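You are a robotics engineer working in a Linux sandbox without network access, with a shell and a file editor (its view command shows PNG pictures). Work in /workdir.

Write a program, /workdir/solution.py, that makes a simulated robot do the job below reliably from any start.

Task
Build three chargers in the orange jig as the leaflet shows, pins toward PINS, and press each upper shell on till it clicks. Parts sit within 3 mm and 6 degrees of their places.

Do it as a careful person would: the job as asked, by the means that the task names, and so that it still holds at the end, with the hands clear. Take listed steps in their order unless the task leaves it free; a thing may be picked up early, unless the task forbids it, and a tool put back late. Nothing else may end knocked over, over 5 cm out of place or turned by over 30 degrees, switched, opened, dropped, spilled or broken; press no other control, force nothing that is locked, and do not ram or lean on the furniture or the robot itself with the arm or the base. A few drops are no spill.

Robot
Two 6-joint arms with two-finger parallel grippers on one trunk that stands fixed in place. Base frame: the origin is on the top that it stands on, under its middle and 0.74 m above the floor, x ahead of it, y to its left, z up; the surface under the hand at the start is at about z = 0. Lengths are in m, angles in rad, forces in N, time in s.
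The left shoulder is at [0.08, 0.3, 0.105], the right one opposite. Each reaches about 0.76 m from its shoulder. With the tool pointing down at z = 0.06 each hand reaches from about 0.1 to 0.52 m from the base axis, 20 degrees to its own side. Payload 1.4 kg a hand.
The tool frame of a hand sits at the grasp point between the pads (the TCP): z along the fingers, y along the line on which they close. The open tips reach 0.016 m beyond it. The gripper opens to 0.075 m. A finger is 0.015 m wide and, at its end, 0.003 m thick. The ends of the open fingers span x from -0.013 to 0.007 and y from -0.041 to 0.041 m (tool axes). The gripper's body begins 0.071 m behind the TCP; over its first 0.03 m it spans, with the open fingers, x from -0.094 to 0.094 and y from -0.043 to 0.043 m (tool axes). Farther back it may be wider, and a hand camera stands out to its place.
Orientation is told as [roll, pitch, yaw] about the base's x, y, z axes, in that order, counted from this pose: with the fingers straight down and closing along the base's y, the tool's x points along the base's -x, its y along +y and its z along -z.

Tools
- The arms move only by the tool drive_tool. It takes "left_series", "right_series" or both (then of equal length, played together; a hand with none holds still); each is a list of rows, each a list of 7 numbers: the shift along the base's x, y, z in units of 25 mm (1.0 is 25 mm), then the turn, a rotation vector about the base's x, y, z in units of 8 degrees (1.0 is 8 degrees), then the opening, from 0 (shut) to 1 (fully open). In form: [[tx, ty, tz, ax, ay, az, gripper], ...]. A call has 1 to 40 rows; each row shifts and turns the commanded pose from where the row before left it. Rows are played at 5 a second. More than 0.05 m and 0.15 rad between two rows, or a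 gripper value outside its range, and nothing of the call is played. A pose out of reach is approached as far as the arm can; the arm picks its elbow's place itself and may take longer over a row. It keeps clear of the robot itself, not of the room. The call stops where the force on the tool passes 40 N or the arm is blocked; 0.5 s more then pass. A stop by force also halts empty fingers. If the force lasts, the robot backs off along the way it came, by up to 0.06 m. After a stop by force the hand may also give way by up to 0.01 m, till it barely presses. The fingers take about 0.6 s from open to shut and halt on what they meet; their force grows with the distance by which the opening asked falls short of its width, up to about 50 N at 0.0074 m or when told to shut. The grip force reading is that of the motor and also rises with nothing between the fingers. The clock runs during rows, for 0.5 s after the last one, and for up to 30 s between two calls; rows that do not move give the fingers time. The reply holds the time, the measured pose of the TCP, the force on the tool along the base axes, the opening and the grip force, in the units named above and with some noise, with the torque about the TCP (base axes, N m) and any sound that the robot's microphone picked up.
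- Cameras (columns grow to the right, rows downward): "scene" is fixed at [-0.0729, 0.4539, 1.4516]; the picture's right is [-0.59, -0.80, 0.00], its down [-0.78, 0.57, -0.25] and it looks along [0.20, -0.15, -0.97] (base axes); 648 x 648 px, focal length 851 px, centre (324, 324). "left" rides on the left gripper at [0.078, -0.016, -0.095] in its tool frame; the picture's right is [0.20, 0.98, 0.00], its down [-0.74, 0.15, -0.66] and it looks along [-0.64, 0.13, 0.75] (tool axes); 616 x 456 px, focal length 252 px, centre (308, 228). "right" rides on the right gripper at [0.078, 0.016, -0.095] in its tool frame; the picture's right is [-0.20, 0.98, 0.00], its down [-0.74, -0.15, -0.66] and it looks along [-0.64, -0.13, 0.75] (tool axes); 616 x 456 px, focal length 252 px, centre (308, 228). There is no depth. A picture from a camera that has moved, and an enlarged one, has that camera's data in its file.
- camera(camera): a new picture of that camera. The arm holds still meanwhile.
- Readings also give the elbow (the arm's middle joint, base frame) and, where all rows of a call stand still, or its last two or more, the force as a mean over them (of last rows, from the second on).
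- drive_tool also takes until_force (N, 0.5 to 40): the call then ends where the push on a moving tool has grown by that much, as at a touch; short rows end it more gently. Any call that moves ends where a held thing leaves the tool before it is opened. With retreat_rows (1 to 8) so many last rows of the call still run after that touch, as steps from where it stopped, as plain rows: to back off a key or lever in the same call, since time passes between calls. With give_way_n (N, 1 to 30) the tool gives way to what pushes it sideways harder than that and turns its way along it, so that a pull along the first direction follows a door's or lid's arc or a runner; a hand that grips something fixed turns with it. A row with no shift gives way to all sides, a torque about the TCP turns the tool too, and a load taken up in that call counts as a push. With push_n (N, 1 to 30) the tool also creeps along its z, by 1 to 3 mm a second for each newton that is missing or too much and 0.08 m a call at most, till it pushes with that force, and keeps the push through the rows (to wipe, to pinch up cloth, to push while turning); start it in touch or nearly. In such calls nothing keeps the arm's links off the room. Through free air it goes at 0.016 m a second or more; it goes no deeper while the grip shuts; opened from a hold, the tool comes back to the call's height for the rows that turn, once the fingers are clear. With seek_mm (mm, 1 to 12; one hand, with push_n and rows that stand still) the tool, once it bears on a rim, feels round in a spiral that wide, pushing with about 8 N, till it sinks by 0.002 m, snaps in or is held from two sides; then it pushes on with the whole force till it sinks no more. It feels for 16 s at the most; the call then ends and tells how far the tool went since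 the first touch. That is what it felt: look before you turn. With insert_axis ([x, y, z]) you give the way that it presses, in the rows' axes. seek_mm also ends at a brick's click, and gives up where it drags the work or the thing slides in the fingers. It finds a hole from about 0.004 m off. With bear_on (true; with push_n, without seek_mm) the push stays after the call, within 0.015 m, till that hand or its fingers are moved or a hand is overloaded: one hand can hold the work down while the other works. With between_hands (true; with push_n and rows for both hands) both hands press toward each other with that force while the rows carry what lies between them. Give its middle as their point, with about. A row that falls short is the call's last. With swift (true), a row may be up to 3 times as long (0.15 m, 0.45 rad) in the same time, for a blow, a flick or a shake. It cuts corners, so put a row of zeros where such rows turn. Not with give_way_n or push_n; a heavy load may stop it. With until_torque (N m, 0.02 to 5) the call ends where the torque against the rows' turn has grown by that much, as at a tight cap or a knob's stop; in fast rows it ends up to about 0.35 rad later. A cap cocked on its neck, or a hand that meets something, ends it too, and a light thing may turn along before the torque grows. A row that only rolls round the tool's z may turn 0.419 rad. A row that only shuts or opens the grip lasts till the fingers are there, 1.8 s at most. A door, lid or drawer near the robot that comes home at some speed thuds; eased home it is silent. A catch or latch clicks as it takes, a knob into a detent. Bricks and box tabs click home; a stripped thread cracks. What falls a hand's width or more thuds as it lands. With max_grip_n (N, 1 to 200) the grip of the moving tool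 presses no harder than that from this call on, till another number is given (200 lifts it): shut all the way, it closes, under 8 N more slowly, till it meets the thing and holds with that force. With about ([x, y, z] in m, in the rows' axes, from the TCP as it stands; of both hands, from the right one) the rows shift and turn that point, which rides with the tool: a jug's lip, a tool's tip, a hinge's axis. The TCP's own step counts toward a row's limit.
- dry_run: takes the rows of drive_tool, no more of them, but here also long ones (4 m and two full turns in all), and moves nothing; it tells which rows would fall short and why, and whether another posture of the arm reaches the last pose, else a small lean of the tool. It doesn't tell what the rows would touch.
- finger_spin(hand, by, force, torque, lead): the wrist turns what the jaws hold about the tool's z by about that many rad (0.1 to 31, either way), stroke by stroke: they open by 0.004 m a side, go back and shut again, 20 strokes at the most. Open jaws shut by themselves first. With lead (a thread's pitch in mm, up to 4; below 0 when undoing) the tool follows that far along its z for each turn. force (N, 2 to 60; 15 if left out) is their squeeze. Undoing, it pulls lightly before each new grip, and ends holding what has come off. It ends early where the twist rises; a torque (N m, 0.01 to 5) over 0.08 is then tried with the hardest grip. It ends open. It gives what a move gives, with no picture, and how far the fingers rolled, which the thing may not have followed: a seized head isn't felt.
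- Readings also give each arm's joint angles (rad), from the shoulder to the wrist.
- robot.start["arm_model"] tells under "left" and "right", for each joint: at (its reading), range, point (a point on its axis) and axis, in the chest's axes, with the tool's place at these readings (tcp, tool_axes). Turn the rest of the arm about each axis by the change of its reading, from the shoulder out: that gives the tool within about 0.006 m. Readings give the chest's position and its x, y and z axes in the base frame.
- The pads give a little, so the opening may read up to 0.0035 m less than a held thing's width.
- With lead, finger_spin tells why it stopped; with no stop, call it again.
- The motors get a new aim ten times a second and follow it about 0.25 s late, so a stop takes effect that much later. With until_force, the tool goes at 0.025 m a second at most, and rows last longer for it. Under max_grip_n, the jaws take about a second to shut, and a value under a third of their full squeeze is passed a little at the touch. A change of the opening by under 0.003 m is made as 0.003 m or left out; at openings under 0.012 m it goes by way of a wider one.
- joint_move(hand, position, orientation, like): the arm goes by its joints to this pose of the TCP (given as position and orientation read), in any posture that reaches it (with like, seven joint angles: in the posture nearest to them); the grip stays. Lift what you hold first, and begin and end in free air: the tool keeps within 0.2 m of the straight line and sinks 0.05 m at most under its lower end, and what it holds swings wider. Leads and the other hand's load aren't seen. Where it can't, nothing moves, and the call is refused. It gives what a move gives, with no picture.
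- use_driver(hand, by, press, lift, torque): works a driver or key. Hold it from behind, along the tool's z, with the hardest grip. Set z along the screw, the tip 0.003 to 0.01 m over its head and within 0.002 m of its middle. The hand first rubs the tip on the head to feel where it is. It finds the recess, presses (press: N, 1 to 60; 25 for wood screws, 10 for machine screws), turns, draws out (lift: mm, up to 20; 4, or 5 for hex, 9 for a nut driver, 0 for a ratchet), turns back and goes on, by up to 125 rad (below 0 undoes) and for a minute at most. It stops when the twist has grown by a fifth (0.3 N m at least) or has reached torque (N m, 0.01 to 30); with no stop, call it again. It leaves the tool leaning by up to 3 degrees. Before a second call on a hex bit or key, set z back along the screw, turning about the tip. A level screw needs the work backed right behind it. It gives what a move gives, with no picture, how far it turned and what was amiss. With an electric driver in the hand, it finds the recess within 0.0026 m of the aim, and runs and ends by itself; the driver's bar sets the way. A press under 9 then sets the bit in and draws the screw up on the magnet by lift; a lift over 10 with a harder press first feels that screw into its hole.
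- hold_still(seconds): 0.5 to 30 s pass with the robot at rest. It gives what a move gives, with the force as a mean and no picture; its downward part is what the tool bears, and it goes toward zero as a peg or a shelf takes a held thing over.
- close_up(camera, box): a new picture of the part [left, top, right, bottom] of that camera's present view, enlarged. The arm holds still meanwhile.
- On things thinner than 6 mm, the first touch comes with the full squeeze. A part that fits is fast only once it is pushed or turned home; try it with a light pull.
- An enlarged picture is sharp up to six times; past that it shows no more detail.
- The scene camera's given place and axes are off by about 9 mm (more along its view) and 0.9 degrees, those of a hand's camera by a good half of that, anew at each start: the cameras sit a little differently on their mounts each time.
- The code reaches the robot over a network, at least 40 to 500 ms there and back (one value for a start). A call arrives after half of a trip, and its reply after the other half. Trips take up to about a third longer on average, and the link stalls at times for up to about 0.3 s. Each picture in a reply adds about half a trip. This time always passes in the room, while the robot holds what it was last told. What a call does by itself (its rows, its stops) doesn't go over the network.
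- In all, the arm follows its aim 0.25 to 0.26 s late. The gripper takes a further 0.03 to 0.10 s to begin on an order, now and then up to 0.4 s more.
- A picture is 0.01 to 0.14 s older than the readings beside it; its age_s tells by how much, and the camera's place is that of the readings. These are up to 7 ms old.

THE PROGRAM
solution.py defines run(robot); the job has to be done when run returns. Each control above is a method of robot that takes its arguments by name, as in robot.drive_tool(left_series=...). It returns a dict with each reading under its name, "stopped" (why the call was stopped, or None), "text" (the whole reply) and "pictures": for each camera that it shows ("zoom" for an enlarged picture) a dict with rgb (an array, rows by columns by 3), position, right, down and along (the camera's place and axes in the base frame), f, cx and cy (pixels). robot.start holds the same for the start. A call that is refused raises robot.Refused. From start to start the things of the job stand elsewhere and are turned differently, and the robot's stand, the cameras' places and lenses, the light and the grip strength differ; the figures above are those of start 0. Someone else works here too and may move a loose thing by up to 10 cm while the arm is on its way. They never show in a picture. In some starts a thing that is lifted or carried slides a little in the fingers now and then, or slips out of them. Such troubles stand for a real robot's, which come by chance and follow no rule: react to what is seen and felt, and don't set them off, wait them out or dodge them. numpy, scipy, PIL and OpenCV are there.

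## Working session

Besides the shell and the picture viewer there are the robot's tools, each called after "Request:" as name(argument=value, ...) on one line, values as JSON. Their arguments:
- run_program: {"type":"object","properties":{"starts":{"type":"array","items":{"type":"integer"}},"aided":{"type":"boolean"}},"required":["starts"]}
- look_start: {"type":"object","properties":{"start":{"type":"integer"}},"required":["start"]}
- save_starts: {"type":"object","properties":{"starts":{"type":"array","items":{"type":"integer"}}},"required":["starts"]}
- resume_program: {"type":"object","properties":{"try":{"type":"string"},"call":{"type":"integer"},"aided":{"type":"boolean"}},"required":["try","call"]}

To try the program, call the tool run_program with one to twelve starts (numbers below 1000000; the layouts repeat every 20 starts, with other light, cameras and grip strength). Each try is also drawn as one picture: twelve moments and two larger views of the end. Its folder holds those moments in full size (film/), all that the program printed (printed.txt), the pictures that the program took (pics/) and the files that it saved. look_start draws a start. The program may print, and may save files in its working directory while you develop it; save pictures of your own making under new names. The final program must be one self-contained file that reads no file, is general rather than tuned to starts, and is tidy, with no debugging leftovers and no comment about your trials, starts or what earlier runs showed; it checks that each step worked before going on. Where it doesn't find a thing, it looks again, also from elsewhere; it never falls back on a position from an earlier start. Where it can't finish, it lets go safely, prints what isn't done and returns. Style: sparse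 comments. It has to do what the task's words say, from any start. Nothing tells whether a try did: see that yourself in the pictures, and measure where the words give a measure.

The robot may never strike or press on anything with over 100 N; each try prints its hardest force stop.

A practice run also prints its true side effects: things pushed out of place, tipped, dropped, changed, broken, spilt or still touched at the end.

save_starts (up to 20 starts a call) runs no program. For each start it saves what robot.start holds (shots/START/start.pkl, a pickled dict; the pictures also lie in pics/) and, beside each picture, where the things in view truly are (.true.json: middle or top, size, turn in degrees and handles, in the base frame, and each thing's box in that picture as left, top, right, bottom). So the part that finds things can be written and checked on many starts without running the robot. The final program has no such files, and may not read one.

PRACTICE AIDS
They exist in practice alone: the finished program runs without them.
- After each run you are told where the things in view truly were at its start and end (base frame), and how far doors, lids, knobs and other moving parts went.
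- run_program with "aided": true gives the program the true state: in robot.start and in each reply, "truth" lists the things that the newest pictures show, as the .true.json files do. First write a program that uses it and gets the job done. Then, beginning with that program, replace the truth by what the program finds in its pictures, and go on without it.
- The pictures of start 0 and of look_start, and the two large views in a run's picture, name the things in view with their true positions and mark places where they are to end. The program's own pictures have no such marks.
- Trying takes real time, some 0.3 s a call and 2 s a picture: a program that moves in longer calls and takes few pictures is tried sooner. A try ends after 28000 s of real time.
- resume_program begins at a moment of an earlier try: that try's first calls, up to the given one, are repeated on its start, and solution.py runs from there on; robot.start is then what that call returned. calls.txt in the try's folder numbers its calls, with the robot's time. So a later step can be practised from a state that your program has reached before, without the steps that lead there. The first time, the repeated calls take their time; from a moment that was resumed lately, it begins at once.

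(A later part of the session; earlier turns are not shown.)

```bash
cd /workdir && sed -n 1,330p src/e_job.py
```

```text
# ---------------------------------------------------------------- the job

ALL_ROUND = np.arange(12) * np.pi / 6
TIPS = flat(0, 0, FINGERTIP)


def hold(kind, turn, lean):
    """The tool's pose in the frame of a part that it grips."""
    tips = flat(*kind.tips, turn) @ pose((0, 0, 5 * abs(np.sin(lean))), (0, -lean, 0))
    return tips @ TIPS @ FINGERS_DOWN


def squared(part):
    """A part's pose with some of its roll taken out, as the closing fingers will turn it."""
    tips = pose(part.kind.tips)
    return part.at @ tips @ pose(turn=(np.clip(-0.3 * part.at[2, 1], -0.2, 0.2), 0, 0)) @ inv(tips)


def level(T, height):
    return flat(T[0, 3], T[1, 3], height, yaw_of(T))


def jig_guesses(view):
    """Where a jig-sized patch of orange shows, likeliest first."""
    x, y = np.meshgrid(np.arange(0, 640, 4.0), np.arange(-700, 700, 4.0), indexing="ij")
    rgb, seen = view.colours(np.dstack([x, y, np.full_like(x, JIG_TOP)]))
    orange = (rgb[..., 0] > 1.4 * rgb[..., 1]) & (rgb[..., 0] > 1.6 * rgb[..., 2]) & (rgb[..., 0] > 40)
    votes = (seen * (1.0 * orange - greenish(rgb))).astype(np.float32)
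    u, v = np.meshgrid(span(144, 4), span(144, 4), indexing="ij")
    yaws = span(np.pi / 2, 0.035)
    plates = [(abs(u * np.cos(a) + v * np.sin(a)) < 76) & (abs(v * np.cos(a) - u * np.sin(a)) < 118) for a in yaws]
    sums = np.array([cv2.filter2D(votes, -1, plate.astype(np.float32)) for plate in plates])
    sums[:, (x < 150) | (x > 480)] = 0
    for _ in range(2):
        k, i, j = np.unravel_index(sums.argmax(), sums.shape)
        if sums[k, i, j] > 600:
            yield flat(x[i, j], y[i, j], JIG_TOP, yaws[k])
        sums[:, np.hypot(x - x[i, j], y - y[i, j]) < 250] = 0


class Station:
    def __init__(self, robot):
        self.robot = robot
        self.arms = [Arm(robot, "left"), Arm(robot, "right")]
        self.active = None
        self.jig = None
        self.places = []
        self.loose = []
        self.bays = [{} for _ in BAYS]
        self.closed = set()

    def parts(self):
        return self.loose + [part for bay in self.bays for part in bay.values()]

    def lacking(self, kind):
        return sum(part.kind is kind for part in self.parts()) < len(BAYS)

    def seat(self, kind, bay):
        shell = self.bays[bay].get(LOWER)
        return (shell.at if shell else self.jig.at @ flat(0, BAYS[bay], 0)) @ pose(kind.seat)

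    # -- looking

    def lookout(self, arm, x, y, back=60):
        """A pose from which the hand's camera overlooks a place."""
        bearing = arm.bearing(flat(x, y, 0))
        radius = np.clip(np.hypot(x - arm.base[0], y - arm.base[1]) - back, 185, 360)
        return flat(*arm.base, bearing) @ flat(radius, 0, 135) @ FINGERS_DOWN

    def nearest(self, at):
        return min(self.arms, key=lambda arm: apart(pose(arm.base), at))

    def park(self, arm):
        arm.travel(self.lookout(arm, arm.base[0] + 100, 1.4 * arm.base[1]))

    def use(self, arm):
        if self.active not in (None, arm):
            self.park(self.active)
        self.active = arm
        return arm

    def look(self, arm, focus=None):
        view = arm.picture(focus)
        view.things += [self.jig] * (self.jig is not None) + self.parts()
        self.refresh(arm, view)
        return view

    def refresh(self, arm, view):
        view.things[0].at, view.camera = arm.tool(), arm.tool() @ arm.mount
        if arm.held:
            arm.held.at = arm.tool() @ arm.grip

    def overlook(self, x, y):
        arm = self.use(self.nearest(flat(x, y, 0)))
        arm.travel(self.lookout(arm, x, y))
        return self.look(arm)

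    def calibrate(self, arm):
        for x, y in ((400, 0), (100, 0.4), (300, -0.4), (300, 0.5)):
            arm.travel(self.lookout(arm, arm.base[0] + x, (1 + y) * arm.base[1]))
            if arm.calibrate():
                return self.park(arm)
        raise Trouble("the fingers don't show against the background")

    def first_sight(self, arm, jig, turns):
        """Fits the jig from a hand whose readings are not corrected yet."""
        for back, aside in ((20, 0), (60, 40), (20, -40)):
            self.use(arm).travel(self.lookout(arm, *put(jig.at, (0, aside, 0))[:2], back))
            view = self.look(arm)
            fit, turn = max(((view.sweep(jig, turn), turn) for turn in turns), key=lambda pair: pair[0].evidence)
            if fit.share > 0.6 and fit.count >= 40:
                jig.at = jig.at @ flat(0, 0, 0, turn)
                arm.learn(jig.at, fit)
                return True
        return False

    def find_jig(self):
        views = itertools.chain([View(self.robot.camera(camera="scene")["pictures"]["scene"])],
                                (self.overlook(300, y) for y in (150, -150, 350, -350, 0)))
        for view in views:
            for at in jig_guesses(view):
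                jig, near = Thing(jig_shape(), at), self.nearest(at)
                if self.first_sight(near, jig, (0, np.pi)):
                    self.jig = jig
                    self.first_sight(self.arms[near is self.arms[0]], jig, (0,))
                    self.places = [put(jig.at, (x, y, 0))[:2] for y in (300, -300, 200, -200, 420, -420, 0)
                                   for x in (-50, 90)]
                    return
        raise Trouble("the jig wasn't found")

    def floor_under(self, view, part):
        x, y = part.shape.size[:2] / 2 + 8
        around = [(u * x, v * y, 0) for u, v, _ in box(span(1, 0.25), span(1, 0.25), [0]) if max(abs(u), abs(v)) == 1]
        rgb, seen = view.colours(put(level(part.at, 0), around))
        return 0 if (greenish(rgb) & seen).sum() > 0.6 * seen.sum() else TRAY_FLOOR

    def facing(self, view, part, fit, slack, heading):
        """Of a fit and its reverse, the one nearer to a heading, unless the other looks clearly more like the part."""
        fits = [fit, view.fit(part, fit.at @ flat(0, 0, 0, np.pi), slack)]
        fits.sort(key=lambda f: -np.cos(yaw_of(f.at) - heading))
        return fits[int(view.unlikeness(part, fits[0].at) > 1.15 * view.unlikeness(part, fits[1].at))]

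    def spot(self, view):
        """Notes the loose parts that a view shows, after a closer look at each."""
        guesses = []
        for kind in filter(self.lacking, STEPS):
            for at in view.patches(kind):
                if apart(at, self.jig.at) < 560 and not any(covers(other, at) for other in self.parts() + [self.jig]):
                    part = Thing(kind.shape, at, kind)
                    fit = view.search(part, at, ASTRAY, 10, ALL_ROUND)
                    part.at = fit.at
                    if fit.share > 0.65 and view.unlikeness(part, fit.at) < 1.5 * kind.unlike:
                        guesses.append((fit.evidence, part))
        tried = []
        for _, part in sorted(guesses, key=lambda guess: -guess[0]):
            rivals = self.parts() + [other for other in tried if other.kind is part.kind]
            if self.lacking(part.kind) and not any(covers(other, part.at) for other in rivals):
                tried.append(part)
                view = self.look(self.active, corners(part, 10))
                fit = view.search(part, part.at, ASTRAY, 8, ALL_ROUND)
                fit = self.facing(view, part, fit, ASTRAY, yaw_of(self.jig.at))
                if view.shows(part, fit):
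                    part.at = fit.at
                    part.at = part.home = level(fit.at, self.floor_under(view, part))
                    self.loose.append(part)

    def hunt(self, part):
        """Looks round a lost part's last pose for it, as it may lie or lean on something, and notes it if it shows."""
        x, y = part.at[:2, 3]
        arm = self.use(self.nearest(part.at))
        arm.open(75)
        for back, aside in ((10, 0), (-10, 45), (40, -45)):
            arm.travel(self.lookout(arm, x, y + aside, back))
            view = self.look(arm, corners(Thing(part.shape, level(part.at, 10)), 70))
            if covers(self.jig, part.at):
                self.sight_jig(arm, view)
            for pixel in view.strays(part, 80):
                fit = view.leaning(part, pixel, (20, 30, 40) if covers(self.jig, pose(view.onto(pixel, 20))) else (10, 20))
                if view.shows(part, fit) and lowest(part, fit.at) > -6:
                    part.at, part.fallen = fit.at, True
                    return self.loose.append(part)

    def stock(self, kind, lost=None):
        """The loose parts of a kind; looks about, first for one that was lost, while some are unknown."""
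        if lost:
            self.loose.remove(lost)
            self.places.sort(key=lambda place: np.linalg.norm(place - lost.at[:2, 3]))
            self.spot(self.overlook(*lost.at[:2, 3]))
            if self.lacking(kind):
                self.hunt(lost)
        for _ in self.places:
            if not self.lacking(kind):
                break
            self.places = self.places[1:] + self.places[:1]
            self.spot(self.overlook(*self.places[-1]))
        return [part for part in self.loose if part.kind is kind]

    def sight_jig(self, arm, view):
        """Corrects an arm's readings by the jig, and tells whether that showed."""
        fit = view.fit(self.jig, self.jig.at, (4, 4, 4, 0.015, 0.015, 0.015), (10, 5, 2))
        if fit.share < 0.7:
            fit = max(fit, view.search(self.jig, self.jig.at, (5, 5, 5, 0.02, 0.02, 0.02), 12), key=lambda f: f.share)
        if fit.share < 0.6:
            fit = max(fit, view.sweep(self.jig), key=lambda f: f.evidence)
        if fit.share >= 0.5:
            arm.learn(self.jig.at, fit)
            self.refresh(arm, view)
        return fit.share >= 0.5

    def sight_held(self, arm, view):
        """Checks how the part sits in the fingers, and follows it if it has slid."""
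        part = arm.held
        if not arm.holds():
            raise Trouble(f"the {part.kind.name} slipped out")
        fit = view.fit(part, part.at, FIRM, (4, 2))
        for spread, tilt in ((3, 0.1), (9, 0.5)):
            if fit.share < 0.72:
                other = view.slid(part, spread, tilt)
                way = np.linalg.norm(twist(inv(fit.at) @ other.at) * [1, 1, 1, 35, 35, 35])
                if other.share > fit.share + min(0.1 + 0.025 * way, 0.25) and other.count > 0.6 * fit.count:
                    fit = other
        if fit.share > 0.45 and view.gap(part, part.at, fit.at) > 0.5:
            arm.regrip(fit.at)

    def sight_bay(self, arm, bay, part):
        """Looks at a bay and at the part that the hand holds or has let go there."""
        centre = self.jig.at @ flat(0, BAYS[bay], 0)
        view = self.look(arm, np.vstack([put(centre, box((-62, 62), (-30, 30), (0, 16))), corners(part)]))
        if not self.sight_jig(arm, view):
            raise Trouble("the jig doesn't show where it was")
        if arm.held:
            self.sight_held(arm, view)
        shell = self.bays[bay].get(LOWER)
        if shell and part.kind is not UPPER:
            shell.at = view.fit(shell, centre, (0.3, 0.3, 0.05, 0.001, 0.001, 0.003), (3, 2)).at
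        return view

    def sight_loose(self, arm, part):
        view = self.look(arm, corners(part, 15))
        fit = view.search(part, part.at, FALLEN if part.fallen else RESTING, 14)
        fit = view.polish(part, fit) if part.fallen else self.facing(view, part, fit, RESTING, yaw_of(part.at))
        if fit.share < 0.6 or view.unlikeness(part, fit.at) > 1.4 * part.kind.unlike:
            raise Trouble(f"the {part.kind.name} isn't where it was")
        if part.fallen:
            part.at = fit.at
        elif np.cos(yaw_of(fit.at) - yaw_of(part.at)) < 0:
            part.at = level(fit.at, part.at[2, 3])
            raise Replan
        else:
            arm.learn(level(fit.at, part.at[2, 3]), fit, slice(2, 3))
            part.at = level(arm.tool() @ arm.mount @ inv(view.camera) @ fit.at, part.at[2, 3])

    # -- planning

    def admits(self, arm, hand):
        """Whether an arm reaches a pose, and the gripper's body stays above the parts there."""
        body = put(hand, box((-94, 94), (-43, 43), [-71]))
        return all(p[2] > (55 if covers(self.jig, pose(p)) else 20) for p in body) and arm.reaches(hand)

    def ways(self, kind, at, leans):
        """The arms and holds with which a part at a pose can be reached, the squarest first."""
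        pitch = np.arcsin(at[2, 0])
        for lean, turn in itertools.product(leans, (0, np.pi)):
            grip = hold(kind, turn, lean - np.cos(turn) * (pitch - np.clip(pitch, -0.25, 0.25)))
            for arm in sorted(self.arms, key=lambda a: apart(pose(a.base), at)):
                if apart(pose(arm.base), at) < 540 + 250 * lean and self.admits(arm, at @ grip):
                    yield arm, grip, lean

    def direct(self, kind, at, goal):
        return next((way for way in self.ways(kind, at, (0, 0.17, -0.17)) if way[0].reaches(goal @ way[1])), None)

    def next_move(self, kind, parts, bays):
        for part in parts:
            if part.fallen:
                return part, min(bays, key=lambda bay: apart(part.at, self.seat(kind, bay))), None
        plans = [[self.direct(kind, part.at, self.seat(kind, bay)) for bay in bays] for part in parts]
        cost = np.array([[(1000 * abs(plan[2]) if plan else 2000) + (apart(part.at, self.seat(kind, bay)) / 100) ** 2
                          for plan, bay in zip(row, bays)] for row, part in zip(plans, parts)])
        i, j = min(zip(*linear_sum_assignment(cost)), key=lambda pair: cost[pair])
        return parts[i], bays[j], plans[i][j]

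    def bare_spots(self, kind):
        """Places on the bare table with room for a part."""
        length, breadth = kind.shape.size[:2] / 2 + (12, 18)
        room = box(np.linspace(-length, max(length, 37), 14), np.linspace(-breadth, breadth, 9), [0])
        for x, y in ((170, 0), (170, 130), (170, -130), (430, 0), (430, 150), (430, -150)):
            view = self.overlook(x, y)
            spots = [flat(x + u, y + v, 0, yaw) for u, v, yaw in box(span(40, 20), span(80, 20), span(1.6, 0.4))]
            for spot in sorted(spots, key=lambda s: abs(yaw_of(s)) + apart(s, flat(x, y, 0)) / 100):
                rgb, seen = view.colours(put(spot, room))
                if np.hypot(*spot[:2, 3]) > 155 and (greenish(rgb) & seen).all():
                    yield spot

    def stopover(self, part, goal):
        """An arm, a hold and a level place from which the part can then be taken to its goal."""
        ways = list(self.ways(part.kind, squared(part), (0, 0.17, -0.17, 0.3, -0.3, 0.42)))
        for spot in itertools.chain([part.home] * part.fallen, self.bare_spots(part.kind) if ways else ()):
            if self.direct(part.kind, spot, goal):
                for arm, grip, _ in ways:
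                    if self.admits(arm, spot @ grip):
                        return arm, grip, spot
        raise Trouble(f"no way was found to bring the {part.kind.name} within reach")

    # -- handling

    def pick(self, arm, part, grip):
        kind = part.kind
        self.use(arm).open(kind.width + (9 if part.fallen else 16))
        hand = lambda: squared(part) @ grip
        across = hand()[:3, 1]
        rise = pose((max(kind.shape.size[2], 20) + 12 - kind.tips[2]) * unit([0, 0, 1] - across[2] * across))
        arm.travel(rise @ hand())
        for _ in range(3):
            self.sight_loose(arm, part)
            if np.abs(arm.miss(rise @ hand(), np.eye(4)) * [1, 1, 1, 50, 50, 80]).max() < 5:
                break
            arm.go(rise @ hand())
        arm.go(hand(), 5, free=not part.fallen)
        arm.settle(hand(), TIPS, (0.6, 0.6, 1.3, 30, 30, 35), tries=5, free=not part.fallen)
        if part.fallen:
            arm.play([arm.aim], 0, max_grip_n=arm.SQUEEZE)
        elif (np.abs(arm.miss(hand(), TIPS)[:3]) > (4, 4, 3)).any():
            raise Trouble(f"the fingers didn't get down beside the {kind.name}")
        else:
            part.home = part.at
            arm.open(0)
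        arm.held, arm.hold = part, grip
        arm.regrip(part.at, play=(20, 0, 20, 0, 1, 0))
        if not arm.holds():
            raise Trouble(f"the fingers missed the {kind.name}")
```

```bash
cd /workdir && sed -n '331,$p' src/e_job.py
```

```text
        self.sight_held(arm, self.look(arm, corners(part, 5)))

    def release(self, arm):
        kind, arm.held = arm.held.kind, None
        arm.open(kind.width + 7)
        arm.go(raised(arm.tool(), 24), 5, free=False)

    def set_down(self, arm, spot):
        part, hand = arm.held, spot @ arm.hold
        over = lambda height: raised(hand, height + spot[2, 3] - lowest(part, hand @ arm.grip))
        arm.travel(over(24))
        self.sight_held(arm, self.look(arm, corners(part, 5)))
        arm.go(over(-3), 3, free=False)
        part.at, part.fallen = level(arm.tool() @ arm.grip, spot[2, 3]), False
        self.release(arm)

    def hand_for(self, arm, bay, offset):
        """The tool's pose that puts the held part at an offset from its seat."""
        return self.seat(arm.held.kind, bay) @ offset @ inv(arm.grip)

    def steer(self, arm, bay, offset):
        """Brings the held part to an offset from its seat, correcting and looking in turn."""
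        kind = arm.held.kind
        if np.linalg.norm(twist(arm.grip @ arm.hold)[3:]) > 0.25:
            raise Trouble(f"the {kind.name} has tilted in the fingers")
        if abs(arm.miss(self.hand_for(arm, bay, offset), arm.grip)[2]) > 4:
            arm.go(self.hand_for(arm, bay, offset), 4)
        for _ in range(4):
            arm.settle(self.hand_for(arm, bay, offset), arm.grip, kind.weights)
            if arm.miss(self.hand_for(arm, bay, offset), arm.grip)[2] < -4:
                raise Trouble(f"something is in the {kind.name}'s way")
            self.sight_bay(arm, bay, arm.held)
            if np.linalg.norm(arm.miss(self.hand_for(arm, bay, offset), arm.grip) * kind.weights) < 1.3:
                break

    def hood(self, arm, bay):
        """Gets the upper shell over the blocks: one corner goes down wide of them, is drawn in, and the rest follows."""
        side = np.sign(put(inv(self.seat(UPPER, bay)), arm.base)[1])
        tilt, wide, snug = np.array([-0.095 * side, -0.055, 0]), (-2.2, 2.2 * side), (0.9, -1.9 * side)
        weights = UPPER.weights * [1, 1, 2, 1, 2.2, 1]
        hand = lambda xy, height, share=1: self.hand_for(arm, bay, pose((*xy, height), share * tilt))
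        for _ in range(4):
            self.steer(arm, bay, pose((*wide, 17.3), tilt))
            arm.nudge(hand(wide, 12.1), arm.grip, weights)
            arm.settle(hand(snug, 12.1), arm.grip, weights, tries=3, free=False)
            for height, share in ((11, 0.6), (9.5, 0.2), (7.8, 0), (7.3, 0)):
                arm.nudge(hand(snug, height, share), arm.grip, weights, free=False)
            self.sight_bay(arm, bay, arm.held)
            if self.offset(arm.held, bay)[2] < 10.3:
                return
        raise Trouble("the upper shell won't go over the blocks")

    def offset(self, part, bay):
        """How far a part's corners are from where they belong, along each axis of its seat."""
        return np.abs(put(inv(self.seat(part.kind, bay)) @ part.at - np.eye(4), part.shape.pts)).max(0)

    def seated(self, arm, view, bay):
        """Whether the held part is so far down in its seat that it may be let go."""
        part, kind = arm.held, arm.held.kind
        seat, height = self.seat(kind, bay), self.offset(part, bay)[2]
        down = height < kind.drop
        # A small part's distance shows poorly in a picture, but here it stands on the rim or in the seat.
        if kind in (PIN, PORT, SHIELD) and (abs(height - kind.entry) < 2.4 or down and kind is SHIELD):
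            fit = view.on_level(part, seat[2, 3] + (0 if down else kind.entry - 0.2))
            if fit.share > 0.45:
                arm.regrip(fit.at)
        x, y, _ = self.offset(part, bay)
        return down and y < 3 and x < (1.6 if kind is SHIELD else 3.5)

    def insert(self, arm, bay):
        part, kind = arm.held, arm.held.kind
        arm.clicked = False
        high = flat(0, 0, kind.entry + (21 if kind is UPPER else 14))
        for move in (arm.travel, arm.go):
            move(self.hand_for(arm, bay, high))
            self.sight_bay(arm, bay, part)
            if np.linalg.norm(arm.miss(self.hand_for(arm, bay, high), arm.grip)[:3]) < 5:
                break
        for x, y in [(-0.5, 0)] * 3 + [(-1.2, 0), (0.2, 0), (-0.5, 0.7), (-0.5, -0.7)]:
            if kind is UPPER and (self.offset(part, bay) > (3, 3, 10.3)).any():
                self.hood(arm, bay)
            self.steer(arm, bay, flat(x, y, kind.entry + 3))
            arm.creep(self.hand_for(arm, bay, flat(x, y, -2.5)), arm.grip, kind.weights)
            if self.seated(arm, self.sight_bay(arm, bay, part), bay):
                break
        else:
            raise Trouble(f"the {kind.name} won't go into its seat")
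        self.release(arm)
        self.confirm(arm, bay, part)
        self.loose.remove(part)
        part.at, self.bays[bay][kind] = self.seat(kind, bay), part

    def confirm(self, arm, bay, part):
        """Looks whether a part that was let go in its seat has settled there."""
        view, seat = self.sight_bay(arm, bay, part), self.seat(part.kind, bay)
        if part.kind is not SHIELD:
            part.at = seat
        fit = view.on_level(part, seat[2, 3])
        if fit.share < 0.6:
            other = view.search(part, part.at, ASTRAY, 12)
            fit = other if other.share > 0.75 else fit
        part.at = fit.at
        off = (self.offset(part, bay) > (3, 3, part.kind.drop + 0.8)).any()
        if off and fit.share > 0.6 and view.gap(part, seat, fit.at) > 2:
            raise Trouble(f"the {part.kind.name} isn't seated")

    def close(self, arm, bay, grip):
        for x in (0, -25, 25, 0):
            over = self.seat(UPPER, bay) @ flat(x, 0, UPPER.shape.size[2] + 7 - UPPER.tips[2]) @ grip
            arm.go(raised(over, 8), 4)
            arm.open(0)
            arm.settle(over, TIPS, (0.5, 0.5, 0.3, 20, 20, 5), tries=4)
            arm.press(32)
            if arm.clicked:
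                arm.open(UPPER.width)
                self.confirm(arm, bay, self.bays[bay][UPPER])
                return self.closed.add(bay)

    def recover(self, arm):
        """Puts back a part that is still in the fingers, and tells whether that worked."""
        arm.sag = arm.sag_aloft
        try:
            if arm.holds():
                self.set_down(arm, arm.held.home)
                return True
        except Trouble as trouble:
            print(trouble)
        arm.held = None
        arm.open(min(75, max(arm.width + 8, arm.opening)))
        return False

    def bring(self, part, bay, plan):
        """Puts a part into its bay or, with no plan for that, onto a place from which there is one."""
        if plan is None:
            arm, grip, spot = self.stopover(part, self.seat(part.kind, bay))
            self.pick(arm, part, grip)
            return self.set_down(arm, spot)
        arm, grip, _ = plan
        self.pick(arm, part, grip)
        self.insert(arm, bay)
        if part.kind is UPPER:
            self.close(arm, bay, grip)

    def fill(self, kind):
        lost = None
        for _ in range(14):
            bays = [k for k, bay in enumerate(self.bays) if kind not in bay]
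            missing, lost, part = lost, None, None
            try:
                parts = self.stock(kind, missing) if bays else []
                if not parts:
                    break
                part, bay, plan = self.next_move(kind, parts, bays)
                self.bring(part, bay, plan)
            except Replan:
                pass
            except Trouble as trouble:
                print(f"{trouble}; trying again")
                if not self.recover(self.active) and part in self.loose:
                    lost = part
        if any(kind not in bay for bay in self.bays):
            raise Trouble(f"not every {kind.name} is in its place")

    def build(self):
        for arm in self.arms:
            self.calibrate(arm)
        self.find_jig()
        for kind in STEPS:
            self.fill(kind)

    def finish(self):
        for arm in self.arms:
            try:
                self.recover(arm)
                self.park(arm)
            except Trouble as trouble:
                print(trouble)
        for k, bay in enumerate(self.bays):
            missing = [kind.name for kind in STEPS if kind not in bay] + ["click"] * (k not in self.closed)
            print(f"charger {k + 1}:", "not done, it lacks its " + ", ".join(missing) if missing else "done")


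def run(robot):
    station = Station(robot)
    try:
        station.build()
    except Trouble as trouble:
        print(trouble)
    station.finish()
```

```bash
cd /workdir && cp -r src src_028 && cat dbg.py && grep -n "trying again" runs/028_start*/log.txt | cut -c1-200
```

```text
# ---- development hooks
import pickle as _pk, time as _time, sys as _sys, traceback as _tb
np.set_printoptions(precision=2, suppress=True, linewidth=200)
_LOG = open("log.txt", "w"); _T0 = _time.time(); _REC = dict(calls=[], fits=[]); _N = [0]
def _log(*a): print(f"{_N[0]:4d} {_time.time()-_T0:6.0f}", *a, file=_LOG, flush=True)
_K = np.array([1, 1, 1, 1e3, 1e3, 1e3])
def _f(v): return " ".join(f"{x:.1f}" if i < 3 else f"{x:.0f}" for i, x in enumerate(np.asarray(v) * _K))
class _Robot:
    def __init__(s, r):
        s.r, s.start, s.Refused = r, r.start, r.Refused
        _REC["start"] = {k: v for k, v in r.start.items()}
    def __getattr__(s, name):
        def call(**kw):
            rep = getattr(s.r, name)(**kw); _N[0] += 1
            rec = dict(rep); rec["pictures"] = {k: {a: b for a, b in p.items() if a != "rgb"} for k, p in rep.get("pictures", {}).items()}
            _REC["calls"].append((name, kw, rec))
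            for p in rep.get("pictures", {}).values(): p["n"] = _N[0]
            ex = [l for l in rep["text"].split("\n") if l and not l.startswith(("left_", "right_", "chest", "time_s")) and "joints allow" not in l]
            if ex and name not in ("camera", "close_up", "dry_run"): _log("  TEXT", ex, rep["stopped"])
            return rep
        return call
def _wrap(cls, name, after=None, before=None):
    f = getattr(cls, name)
    def g(self, *a, **k):
        if before: before(self, *a, **k)
        r = f(self, *a, **k)
        if after: after(self, r, *a, **k)
        return r
    setattr(cls, name, g)
def _name(t): return t.kind.name if t.kind else "jig" if len(t.shape.solids) > 20 else "fingers"
_depth = [0]
def _vinit(s, r, raw, *a, **k): s.n = raw.get("n", 0)
_wrap(View, "__init__", _vinit)
def _rec(s, thing, fit, how):
    _REC["fits"].append(dict(n=s.n, name=_name(thing), at=fit.at, was=thing.at, share=fit.share, count=fit.count, camera=s.camera, how=how,
        things=[(_name(t), t.at) for t in s.things if t is not thing], width=2 * (s.things[0].shape.pts[:, 1].max() - 28) if s.things else 0))
    _log(f"    {how} #{s.n} {_name(thing)} {fit.share:.2f}/{fit.count} at {fit.at[:3,3]} d {_f(twist(inv(thing.at) @ fit.at))}")
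def _b(s, *a, **k): _depth[0] += 1
def _a(s, r, thing, *a, **k):
    _depth[0] -= 1
    if s.f > 300 or r.share > 0.65 or not thing.kind: _rec(s, thing, r, "best")
_wrap(View, "best_fit", _a, _b)
_wrap(View, "fit", lambda s, r, thing, *a, **k: _depth[0] or _rec(s, thing, r, "fit"))
_wrap(Station, "hand_for", lambda s, r, arm, bay, off: setattr(arm, "_seat", s.seat(arm.held.kind, bay)))
def _rf(s, r, q, joints=True, via=(), free=True):
    if s.held and hasattr(s, "_seat") and apart(s._seat, s.held.at) < 20:
        return _log(f"   {s.name[0]} move{len(via)} {''.join(str(int(j)) for j in np.ones(6)*joints)} OFF {_f(twist(inv(s._seat) @ s.held.at))} miss {_f(shift_between(s.read, s.chain.forward(q)[0]))} F {s.reply[s.name+'_force']}")
    _log(f"   {s.name[0]} move{len(via)} {''.join(str(int(j)) for j in np.ones(6)*joints)} at {s.tool()[:3,3].round(1)} miss {_f(shift_between(s.read, s.chain.forward(q)[0]))} | dq {((q-s.q)*1e3).round()} sag {(s.sag*1e3).round()} F {s.reply[s.name+'_force']} w {s.width:.1f}")
_wrap(Arm, "reach_for", _rf)
_wrap(Arm, "open", lambda s, r, o: _log(f"   {s.name[0]} open {o} -> {s.width:.1f} {s.reply[s.name+'_gripper_force']}"))
_wrap(Arm, "calibrate", lambda s, r: _log("mount", _f(twist(s.mount))))
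for _m in ("pick", "insert", "set_down", "release", "stock", "stopover", "find_jig", "close", "recover", "hood", "confirm", "hunt"):
    if hasattr(Station, _m):
        _wrap(Station, _m, before=lambda s, *a, _m=_m, **k: _log(_m.upper(), *[getattr(x, "name", None) or (_name(x) + str(x.at[:3, 3]) if isinstance(x, Thing) else x if isinstance(x, int) else "") for x in a]))
_wrap(Station, "sight_bay", lambda s, r, arm, bay, part: _log(f"  bay {bay} {part.kind.name} off {_f(twist(inv(s.seat(part.kind, bay)) @ part.at))}" + (f" grip {_f(twist(inv(hold(part.kind, 0, 0)  ) @ inv(arm.grip)))}" if arm.held else "")))
_wrap(Station, "seated", lambda s, r, arm, view, bay: _log(f"  SEATED {r} {_f(twist(inv(s.seat(arm.held.kind, bay)) @ arm.held.at))}"))
_wrap(View, "unlikeness", lambda s, r, thing, at: s.f > 300 and _log(f"      unlike #{s.n} {thing.kind.name} {r:.2f} yaw {yaw_of(at):.2f}"))
_wrap(Station, "confirm", lambda s, r, arm, bay, part: _log(f"  CONFIRMED {_f(twist(inv(s.seat(part.kind, bay)) @ part.at))}"))
_wrap(Station, "spot", lambda s, r, view, *a: _log("SPOT", [(p.kind.name[:3], *p.at[:3, 3].round().astype(int).tolist()) for p in s.loose]))
def _strays(s, thing, spread):
    _REC.setdefault("hunts", []).append(dict(n=s.n, name=_name(thing), was=thing.at, camera=s.camera, things=[(_name(t), t.at) for t in s.things], width=2 * (s.things[0].shape.pts[:, 1].max() - 28)))
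_wrap(View, "strays", before=_strays)
_wrap(Arm, "press", lambda s, r, f: _log("PRESSED", s.clicked, s.tool()[:3, 3]))
_run = run
_print = print
def print(*a, **k):
    if "file" not in k: _log("PRINT", *a)
    _print(*a, **k)
def run(robot):
    try: _run(_Robot(robot))
    except BaseException: _log(_tb.format_exc()); raise
    finally: _pk.dump(_REC, open("rec.pkl", "wb")); _print(f"real {_time.time()-_T0:.0f} s, cpu {_time.process_time():.0f} s")
runs/028_start68/log.txt:366: 161    495 PRINT the board isn't where it was; trying again
runs/028_start68/log.txt:496: 224    664 PRINT the board isn't where it was; trying again
runs/028_start68/log.txt:816: 348   1033 PRINT the pin block isn't where it was; trying again
runs/028_start68/log.txt:902: 392   1141 PRINT the port block isn't where it was; trying again
runs/028_start68/log.txt:968: 422   1219 PRINT the port block isn't where it was; trying again
runs/028_start68/log.txt:1334: 623   1754 PRINT the heat shield won't go into its seat; trying again
runs/028_start68/log.txt:1762: 872   2353 PRINT the upper shell isn't where it was; trying again
runs/028_start68/log.txt:1891: 956   2528 PRINT the upper shell won't go over the blocks; trying again
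runs/028_start74/log.txt:671: 315    949 PRINT the pin block isn't where it was; trying again
runs/028_start76/log.txt:843: 392   1060 PRINT the heat shield isn't where it was; trying again
runs/028_start77/log.txt:143:1276   1085 PRINT no way was found to bring the lower shell within reach; trying again
runs/028_start77/log.txt:307:1370   1378 PRINT no way was found to bring the lower shell within reach; trying again
runs/028_start77/log.txt:377:1405   1521 PRINT no way was found to bring the lower shell within reach; trying again
runs/028_start77/log.txt:440:1448   1683 PRINT no way was found to bring the lower shell within reach; trying again
runs/028_start77/log.txt:539:1469   1825 PRINT no way was found to bring the lower shell within reach; trying again
runs/028_start77/log.txt:602:1494   1949 PRINT no way was found to bring the lower shell within reach; trying again
runs/028_start77/log.txt:702:1515   2068 PRINT no way was found to bring the lower shell within reach; trying again
runs/028_start77/log.txt:764:1539   2173 PRINT no way was found to bring the lower shell within reach; trying again
runs/028_start77/log.txt:826:1566   2282 PRINT no way was found to bring the lower shell within reach; trying again
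runs/028_start77/log.txt:889:1589   2395 PRINT no way was found to bring the lower shell within reach; trying again
runs/028_start77/log.txt:1028:1618   2516 PRINT no way was found to bring the lower shell within reach; trying again
runs/028_start77/log.txt:1091:1641   2641 PRINT no way was found to bring the lower shell within reach; trying again
runs/028_start77/log.txt:1154:1662   2779 PRINT no way was found to bring the lower shell within reach; trying again
runs/028_start77/log.txt:1217:1689   2916 PRINT no way was found to bring the lower shell within reach; trying again
runs/028_start79/log.txt:1099: 539   1660 PRINT the upper shell isn't seated; trying again
runs/028_start80/log.txt:920: 430   1174 PRINT the fingers didn't get down beside the heat shield; trying again
runs/028_start80/log.txt:1266: 641   1810 PRINT the upper shell won't go over the blocks; trying again
runs/028_start81/log.txt:1012: 515   1524 PRINT the heat shield isn't where it was; trying again
runs/028_start82/log.txt:532: 231    713 PRINT the pin block isn't where it was; trying again
runs/028_start82/log.txt:941: 447   1402 PRINT something is in the port block's way; trying again
runs/028_start82/log.txt:1111: 464   1459 PRINT the port block isn't where it was; trying again
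runs/028_start82/log.txt:1245: 481   1514 PRINT the port block isn't where it was; trying again
runs/028_start82/log.txt:1379: 497   1563 PRINT the port block isn't where it was; trying again
runs/028_start82/log.txt:1513: 513   1615 PRINT the port block isn't where it was; trying again
runs/028_start82/log.txt:1648: 529   1670 PRINT the port block isn't where it was; trying again
runs/028_start82/log.txt:1821: 545   1730 PRINT the port block isn't where it was; trying again
runs/028_start82/log.txt:1955: 561   1786 PRINT the port block isn't where it was; trying again
runs/028_start82/log.txt:2089: 577   1835 PRINT the port block isn't where it was; trying again
runs/028_start82/log.txt:2151:1110   2151 PRINT no way was found to bring the port block within reach; trying again
runs/028_start82/log.txt:2214:1136   2251 PRINT no way was found to bring the port block within reach; trying again
runs/028_start82/log.txt:2277:1161   2347 PRINT no way was found to bring the port block within reach; trying again
runs/028_start83/log.txt:270: 120    368 PRINT the board isn't where it was; trying again
```

```bash
cd /workdir && ls runs/028_start79 && n=$(grep -n "isn't seated" runs/028_start79/log.txt | head -1 | cut -d: -f1); sed -n "$((n-45)),$((n+25))p" runs/028_start79/log.txt | cut -c1-220
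```

```text
calls.txt
film
film.png
log.txt
pics
printed.txt
rec.pkl
solution.py
 512   1575 HOOD right 2
 513   1584    r move9 111111 OFF -1.5 -2.3 18.1 89 -55 1 miss -0.7 -0.0 -0.9 6 -0 -1 F [2.9, 1.5, 0.1]
 514   1586    r move0 010010 OFF -2.2 -2.2 17.2 87 -52 3 miss 0.3 0.1 -0.1 2 2 -2 F [-2.7, -0.5, -0.3]
 515   1588     fit #515 jig 0.72/268 at [317.   -32.17  12.04] d 1.0 -0.2 0.0 -1 -0 -2
 515   1588     fit #515 upper shell 0.89/182 at [ 315.92 -111.69   39.62] d -0.1 -0.0 -0.1 -1 5 -1
 515   1588   bay 2 upper shell off -3.0 -2.1 17.0 87 -51 6 grip -0.6 -0.1 0.7 -1 -10 -1
 516   1591    r move0 100001 OFF -1.4 -2.4 17.2 89 -53 -1 miss -1.1 0.0 -0.2 -2 3 -2 F [-2.4, -1.3, -1.5]
 517   1593    r move0 000011 OFF -1.2 -1.8 17.3 94 -54 4 miss -0.6 -0.1 -0.0 -1 3 -0 F [0.7, 0.1, 0.0]
 518   1596    r move0 000101 OFF -1.3 -2.2 17.3 94 -53 1 miss -0.8 0.0 0.1 -2 3 -1 F [0.2, 0.7, -0.6]
 519   1598    r move0 000101 OFF -1.4 -2.1 17.3 93 -53 -1 miss -0.6 -0.3 0.0 -1 3 -3 F [1.3, 1.5, 0.8]
 520   1601    r move0 000011 OFF -1.6 -2.0 17.3 96 -51 4 miss -0.0 0.1 0.1 -0 -1 0 F [-1.1, 0.7, -0.5]
 521   1603     fit #521 jig 0.70/264 at [316.58 -32.26  12.28] d 0.6 -0.3 0.3 1 1 -1
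 521   1603     fit #521 upper shell 0.85/172 at [ 317.06 -111.33   39.8 ] d -0.0 -0.0 -0.0 -0 1 -1
 521   1603   bay 2 upper shell off -2.0 -1.8 17.1 95 -51 5 grip -0.6 -0.1 0.7 -1 -10 -1
 522   1606    r move0 110011 OFF -3.4 -2.3 12.4 67 -46 -6 miss 0.7 -0.2 -0.1 2 -2 3 F [-1.6, -0.9, 0.0]
 523   1609    r move0 000111 OFF 1.0 1.4 12.2 87 -60 -4 miss -0.2 0.5 0.1 -0 -1 4 F [1.1, -0.5, 0.5]
 524   1612    r move0 110011 OFF 0.4 1.8 11.7 101 -47 -7 miss 0.0 -0.0 -0.7 -4 -1 2 F [-2.0, 0.0, 0.7]
 525   1615    r move0 111111 OFF -0.3 1.4 10.2 27 -7 -1 miss 1.0 0.7 -0.7 -8 -4 0 F [-2.5, -1.2, -1.3]
 526   1619    r move0 010100 OFF 1.5 2.5 8.6 30 -8 -1 miss -0.7 -0.4 -0.8 -4 2 -0 F [-0.4, -1.1, 0.4]
 527   1622    r move0 010001 OFF 1.6 1.9 8.2 33 -6 4 miss -0.4 0.3 -1.0 -5 2 -1 F [-1.0, 0.1, 1.1]
 528   1625     fit #528 jig 0.71/218 at [315.9  -32.11  11.86] d -0.1 -0.1 -0.1 2 0 -0
 528   1625     fit #528 upper shell 0.86/169 at [ 320.98 -107.64   31.09] d -0.0 -0.0 -0.1 -0 3 -1
 528   1625   bay 2 upper shell off 2.1 1.8 8.5 32 -7 3 grip -0.6 -0.1 0.7 -1 -10 -1
 529   1629    r move0 100111 OFF -1.6 0.3 8.9 4 -5 -2 miss 1.0 -0.3 -0.6 -1 -4 2 F [2.2, 0.5, -0.1]
 530   1633    r move0 000110 OFF -0.3 -0.1 8.7 3 -8 -4 miss -0.2 0.2 -0.1 -2 -2 2 F [0.1, 0.4, -0.8]
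 531   1635     fit #531 jig 0.70/225 at [316.01 -32.16  12.11] d 0.0 -0.2 0.1 -2 -1 1
 531   1635     best #531 jig 0.70/225 at [316.01 -32.16  12.11] d 0.0 -0.2 0.1 -2 -1 1
 531   1635     fit #531 upper shell 0.84/176 at [ 318.71 -109.63   31.09] d -0.0 -0.0 -0.1 -0 2 -1
 531   1635   bay 2 upper shell off -0.2 -0.1 8.5 5 -7 -5 grip -0.6 -0.1 0.7 -1 -10 -1
 532   1639    r move0 010000 OFF -1.2 -0.9 6.0 1 2 -4 miss 0.3 0.5 -0.1 -1 -1 -1 F [-1.6, -1.1, 0.7]
 533   1642    r move0 110101 OFF -0.2 0.7 4.6 3 -0 1 miss -0.1 -0.6 -1.6 -3 4 -0 F [-1.5, -0.6, 1.2]
 534   1645    r move0 010011 OFF -1.0 -0.6 3.7 0 7 -9 miss 0.1 0.5 -3.3 -8 4 4 F [-2.5, -1.5, 2.1]
 535   1649    r move0 110101 OFF -2.1 0.4 2.9 2 15 3 miss 1.8 -0.2 -5.3 -7 0 -2 F [-2.2, -1.2, 3.1]
 536   1652     fit #536 jig 0.75/218 at [315.74 -31.83  11.39] d -0.3 0.2 -0.6 -1 0 2
 536   1652     fit #536 upper shell 0.96/167 at [ 316.95 -109.47   26.02] d -0.1 -0.0 -0.1 -1 5 -1
 536   1652   bay 2 upper shell off -1.9 0.1 3.4 2 15 1 grip -0.6 -0.1 0.7 -1 -10 -1
 536   1652   SEATED True -1.9 0.1 3.4 2 15 1
 536   1652 RELEASE right
 537   1655    r open 53.1 -> 52.6 0.1
 538   1658    r move6 111111 at [ 317.9 -110.    68.6] miss -0.4 0.2 -0.2 -2 1 3 | dq [ 2.  1. -1.  1.  1. -1.] sag [ 0. -2.  3. -7. -5.  1.] F [0.7, 0.5, -2.1] w 52.6
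 538   1658 CONFIRM right 2 upper shell[ 317.05 -109.42   26.12]
 539   1660     fit #539 jig 0.76/254 at [316.13 -32.83  12.5 ] d 0.1 -0.8 0.5 0 1 -3
 539   1660   bay 2 upper shell off -1.9 0.1 3.4 2 15 1
 539   1660     fit #539 upper shell 0.46/205 at [ 319.47 -109.41   22.58] d 0.5 0.1 -0.1 -1 12 -17
 539   1660     best #539 upper shell 0.90/210 at [ 318.38 -109.52   24.85] d -0.6 -0.0 2.1 5 59 -12
 539   1660 PRINT the upper shell isn't seated; trying again
 539   1660 RECOVER right
 540   1662    r open 60.6 -> 60.5 0.0
 540   1662 STOCK upper shell upper shell[ 318.38 -109.52   24.85]
 541   1667    r move9 111111 at [ 270.8 -145.   136. ] miss -0.8 -0.0 -1.0 -7 8 6 | dq [ 3.  7. -1.  5.  1. -3.] sag [ 2.  2. -0. -4. -3. -1.] F [1.8, 1.3, 1.0] w 60.5
 542   1669 SPOT [('upp', 259, -282, 4), ('upp', 280, -355, 4)]
 542   1669 HUNT upper shell[ 318.38 -109.52   24.85]
 543   1671    r open 75 -> 74.6 0.1
 544   1672    r move2 111111 at [ 310.5 -116.4  135.6] miss -0.1 1.0 -0.6 2 2 -5 | dq [ 1.  2. -1. -1. -3.  6.] sag [ 2.  2. -0. -4. -4.  1.] F [-3.4, -2.8, -2.0] w 74.6
 545   1674     fit #545 jig 0.84/187 at [316.04 -33.23  12.01] d -0.0 -1.2 0.0 -4 -3 2
 545   1677     best #545 upper shell 0.86/86 at [ 315.32 -112.2    31.66] d -3.5 -2.6 6.6 -102 38 7
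 545   1677     fit #545 upper shell 0.86/84 at [ 315.33 -112.16   31.65] d -3.5 -2.6 6.6 -104 39 8
 545   1677     fit #545 upper shell 0.86/83 at [ 315.37 -112.01   31.48] d -3.4 -2.4 6.4 -99 36 7
 545   1677     fit #545 upper shell 0.86/87 at [ 315.27 -112.22   31.84] d -3.6 -2.6 6.8 -104 39 7
 545   1677     fit #545 upper shell 0.85/84 at [ 315.32 -112.24   31.57] d -3.5 -2.6 6.5 -101 37 7
 545   1677     fit #545 upper shell 0.83/78 at [ 315.87 -111.94   31.87] d -3.0 -2.3 6.9 -105 45 13
 545   1677     fit #545 upper shell 0.85/86 at [ 315.31 -112.23   31.73] d -3.5 -2.6 6.7 -105 37 7
 545   1677     fit #545 upper shell 0.86/87 at [ 315.27 -112.19   31.76] d -3.6 -2.6 6.7 -104 39 7
 545   1677     fit #545 upper shell 0.86/87 at [ 315.29 -112.22   31.77] d -3.6 -2.6 6.7 -105 38 7
 545   1677     fit #545 upper shell 0.86/82 at [ 315.4  -112.     31.38] d -3.4 -2.4 6.4 -98 38 7
 545   1677     fit #545 upper shell 0.87/87 at [ 315.33 -112.13   31.75] d -3.5 -2.5 6.7 -102 40 7
 545   1677     fit #545 upper shell 0.86/84 at [ 315.21 -112.14   31.57] d -3.6 -2.5 6.5 -102 38 6
 545   1677     fit #545 upper shell 0.86/86 at [ 315.28 -112.14   31.71] d -3.5 -2.5 6.7 -102 38 7
 545   1677     fit #545 upper shell 0.86/84 at [ 315.32 -112.17   31.68] d -3.5 -2.6 6.6 -104 39 8
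 545   1677     fit #545 upper shell 0.86/83 at [ 315.36 -112.02   31.48] d -3.5 -2.4 6.4 -99 36 7
 545   1677     fit #545 upper shell 0.86/87 at [ 315.27 -112.21   31.83] d -3.6 -2.6 6.8 -104 39 7
```

```bash
cd /workdir && sed -n "1225,1336p" runs/028_start68/log.txt | grep -v " move" | cut -c1-170
```

```text
 567   1612     fit #567 jig 0.86/295 at [300.4  147.95  12.26] d 0.4 -0.1 0.3 1 1 -2
 567   1612     fit #567 heat shield 0.77/59 at [299.59  69.57  25.57] d -0.3 0.1 0.4 2 -1 1
 567   1612     fit #567 lower shell 0.84/166 at [308.47  69.96  11.99] d -0.0 0.0 -0.0 0 0 0
 567   1612   bay 2 heat shield off -1.3 0.4 8.0 -1 2 -0 grip 1.6 -0.1 -2.4 -24 35 -7
 572   1625     fit #572 jig 0.86/286 at [299.59 148.51  11.57] d -0.4 0.6 -0.4 1 -1 1
 572   1625     fit #572 heat shield 0.80/57 at [300.37  69.89  23.75] d -0.3 0.1 0.5 3 0 -0
 572   1625     fit #572 lower shell 0.80/172 at [308.44  69.97  11.98] d -0.0 0.0 -0.0 -0 -0 0
 572   1625   bay 2 heat shield off -0.5 0.7 6.2 4 -5 1 grip 1.6 -0.1 -2.4 -24 35 -7
 572   1625     fit #572 heat shield 0.58/56 at [301.66  69.21  21.92] d 0.9 -0.7 -1.4 -4 3 -4
 572   1625   SEATED False 0.4 0.0 4.8 0 -2 -4
 579   1641     fit #579 jig 0.86/283 at [300.02 148.19  12.54] d 0.0 0.2 0.5 1 -0 1
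 579   1641     fit #579 heat shield 0.68/55 at [300.3   71.4   26.93] d -0.9 0.5 1.4 -2 -4 2
 579   1642     best #579 heat shield 0.82/59 at [299.92  71.49  27.34] d -1.3 0.6 1.8 4 1 7
 579   1642     fit #579 lower shell 0.83/176 at [308.45  69.91  11.99] d 0.0 -0.1 0.0 -0 0 -1
 579   1642   bay 2 heat shield off -1.1 2.4 10.2 23 -3 27 grip 1.3 -0.1 -1.9 -23 31 -5
 585   1656     fit #585 jig 0.87/302 at [300.52 147.68  12.26] d 0.5 -0.4 0.3 0 -0 -2
 585   1656     fit #585 heat shield 0.83/59 at [300.87  69.48  24.22] d -0.0 0.0 -0.0 1 -0 2
 585   1656     fit #585 lower shell 0.82/160 at [308.43  69.93  11.99] d -0.0 0.0 -0.0 -0 -0 1
 585   1656   bay 2 heat shield off -0.3 0.3 7.2 7 -8 -12 grip 1.3 -0.1 -1.9 -23 31 -5
 589   1668     fit #589 jig 0.84/306 at [300.44 147.94  11.93] d 0.4 -0.1 -0.1 1 0 -1
 589   1668     fit #589 heat shield 0.82/58 at [301.59  69.49  23.7 ] d -0.0 0.0 -0.0 2 1 1
 589   1668     fit #589 lower shell 0.80/160 at [308.43  69.97  11.98] d 0.0 0.0 -0.0 0 0 0
 589   1668   bay 2 heat shield off 0.4 0.2 6.6 3 -6 -10 grip 1.3 -0.1 -1.9 -23 31 -5
 589   1668     fit #589 heat shield 0.55/54 at [302.85  68.74  21.9 ] d 1.2 -0.8 -1.8 -3 4 -2
 589   1668   SEATED False 1.5 -0.5 4.8 -0 -2 -12
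 595   1685     fit #595 jig 0.86/290 at [300.33 147.99  12.2 ] d 0.3 -0.0 0.2 -0 -0 -1
 595   1685     fit #595 heat shield 0.87/59 at [300.08  70.61  27.05] d -0.7 0.5 1.2 0 -7 -2
 595   1685     fit #595 lower shell 0.84/178 at [308.45  69.94  11.99] d 0.0 -0.0 0.0 -0 -0 -1
 595   1685   bay 2 heat shield off -1.0 1.5 10.0 15 -2 5 grip 1.7 -0.0 -2.5 -26 35 -8
 598   1691     fit #598 jig 0.84/295 at [299.66 148.03  12.06] d -0.3 0.1 0.1 -1 0 1
 598   1691     fit #598 heat shield 0.81/59 at [300.48  69.85  25.68] d -0.4 0.1 0.4 1 3 2
 598   1691     fit #598 lower shell 0.83/170 at [308.45  69.96  11.99] d 0.0 0.0 -0.0 -0 -0 1
 598   1691   bay 2 heat shield off -0.4 0.6 8.1 8 -4 -5 grip 1.7 -0.0 -2.5 -26 35 -8
 603   1705     fit #603 jig 0.84/278 at [299.88 148.53  11.84] d -0.1 0.5 -0.2 3 -1 2
 603   1705     fit #603 heat shield 0.82/58 at [300.78  70.52  23.76] d -0.4 0.2 0.6 2 -0 -1
 603   1705     fit #603 lower shell 0.83/172 at [308.43  69.99  11.98] d -0.0 0.0 -0.0 0 0 1
 603   1705   bay 2 heat shield off 0.1 1.1 6.1 2 1 -10 grip 1.7 -0.0 -2.5 -26 35 -8
 603   1705     fit #603 heat shield 0.65/55 at [302.15  70.48  21.93] d 0.9 0.0 -1.2 -3 -3 -15
 603   1705   SEATED False 1.0 1.1 4.9 -1 -2 -16
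 610   1721     fit #610 jig 0.88/290 at [299.88 147.44  12.25] d -0.2 -0.5 0.2 -2 -0 -2
 610   1721     fit #610 heat shield 0.72/57 at [299.56  68.58  24.5 ] d -0.8 0.0 1.4 0 -7 -1
 610   1721     best #610 heat shield 0.80/59 at [299.09  68.7   24.97] d -1.3 0.2 1.9 7 -0 4
 610   1721     best #610 heat shield 0.79/60 at [298.87  68.7   25.09] d -1.5 0.2 2.0 8 5 7
 610   1721     fit #610 lower shell 0.82/166 at [308.42  69.97  12.  ] d -0.0 -0.0 0.0 -0 -0 -1
 610   1721   bay 2 heat shield off -0.9 -0.5 6.0 -3 6 -0 grip 2.5 -0.2 -3.7 -29 37 -15
 617   1740     fit #617 jig 0.83/287 at [299.67 148.28  12.26] d -0.3 0.3 0.3 1 -1 2
 617   1740     fit #617 heat shield 0.69/49 at [300.57  68.4   27.25] d -0.8 -0.3 1.2 -1 -1 2
 617   1740     best #617 heat shield 0.85/59 at [299.91  68.72  27.81] d -1.5 0.1 1.8 4 11 7
 617   1740     fit #617 lower shell 0.83/164 at [308.5   69.98  12.  ] d 0.1 -0.0 0.0 -0 0 0
 617   1740   bay 2 heat shield off -1.5 -0.4 10.7 2 12 8 grip 1.3 -0.1 -1.9 -24 27 -8
 619   1745     fit #619 jig 0.82/280 at [300.5  147.74  11.61] d 0.5 -0.3 -0.4 -1 1 -2
 619   1745     fit #619 heat shield 0.86/58 at [300.36  68.81  26.23] d -0.1 0.1 0.2 2 -3 3
 619   1745     fit #619 lower shell 0.84/162 at [308.44  69.97  11.99] d -0.1 -0.0 -0.0 0 -0 -1
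 619   1745   bay 2 heat shield off -0.8 -0.4 8.9 -3 11 -4 grip 1.3 -0.1 -1.9 -24 27 -8
 623   1754     fit #623 jig 0.85/282 at [300.08 148.19  12.11] d 0.1 0.2 0.1 2 -1 1
 623   1754     fit #623 heat shield 0.85/56 at [301.5   69.85  23.85] d -0.2 0.1 0.2 1 1 1
 623   1754     fit #623 lower shell 0.82/169 at [308.41  69.97  11.98] d -0.0 0.0 -0.0 0 0 1
 623   1754   bay 2 heat shield off 0.5 0.5 6.6 3 4 0 grip 1.3 -0.1 -1.9 -24 27 -8
 623   1754     fit #623 heat shield 0.56/55 at [303.09  69.12  21.9 ] d 1.3 -0.8 -1.7 -3 -6 2
 623   1754   SEATED False 1.8 -0.2 4.8 -0 -2 2
 623   1754 PRINT the heat shield won't go into its seat; trying again
 623   1754 RECOVER right
 623   1754 SET_DOWN right 
```

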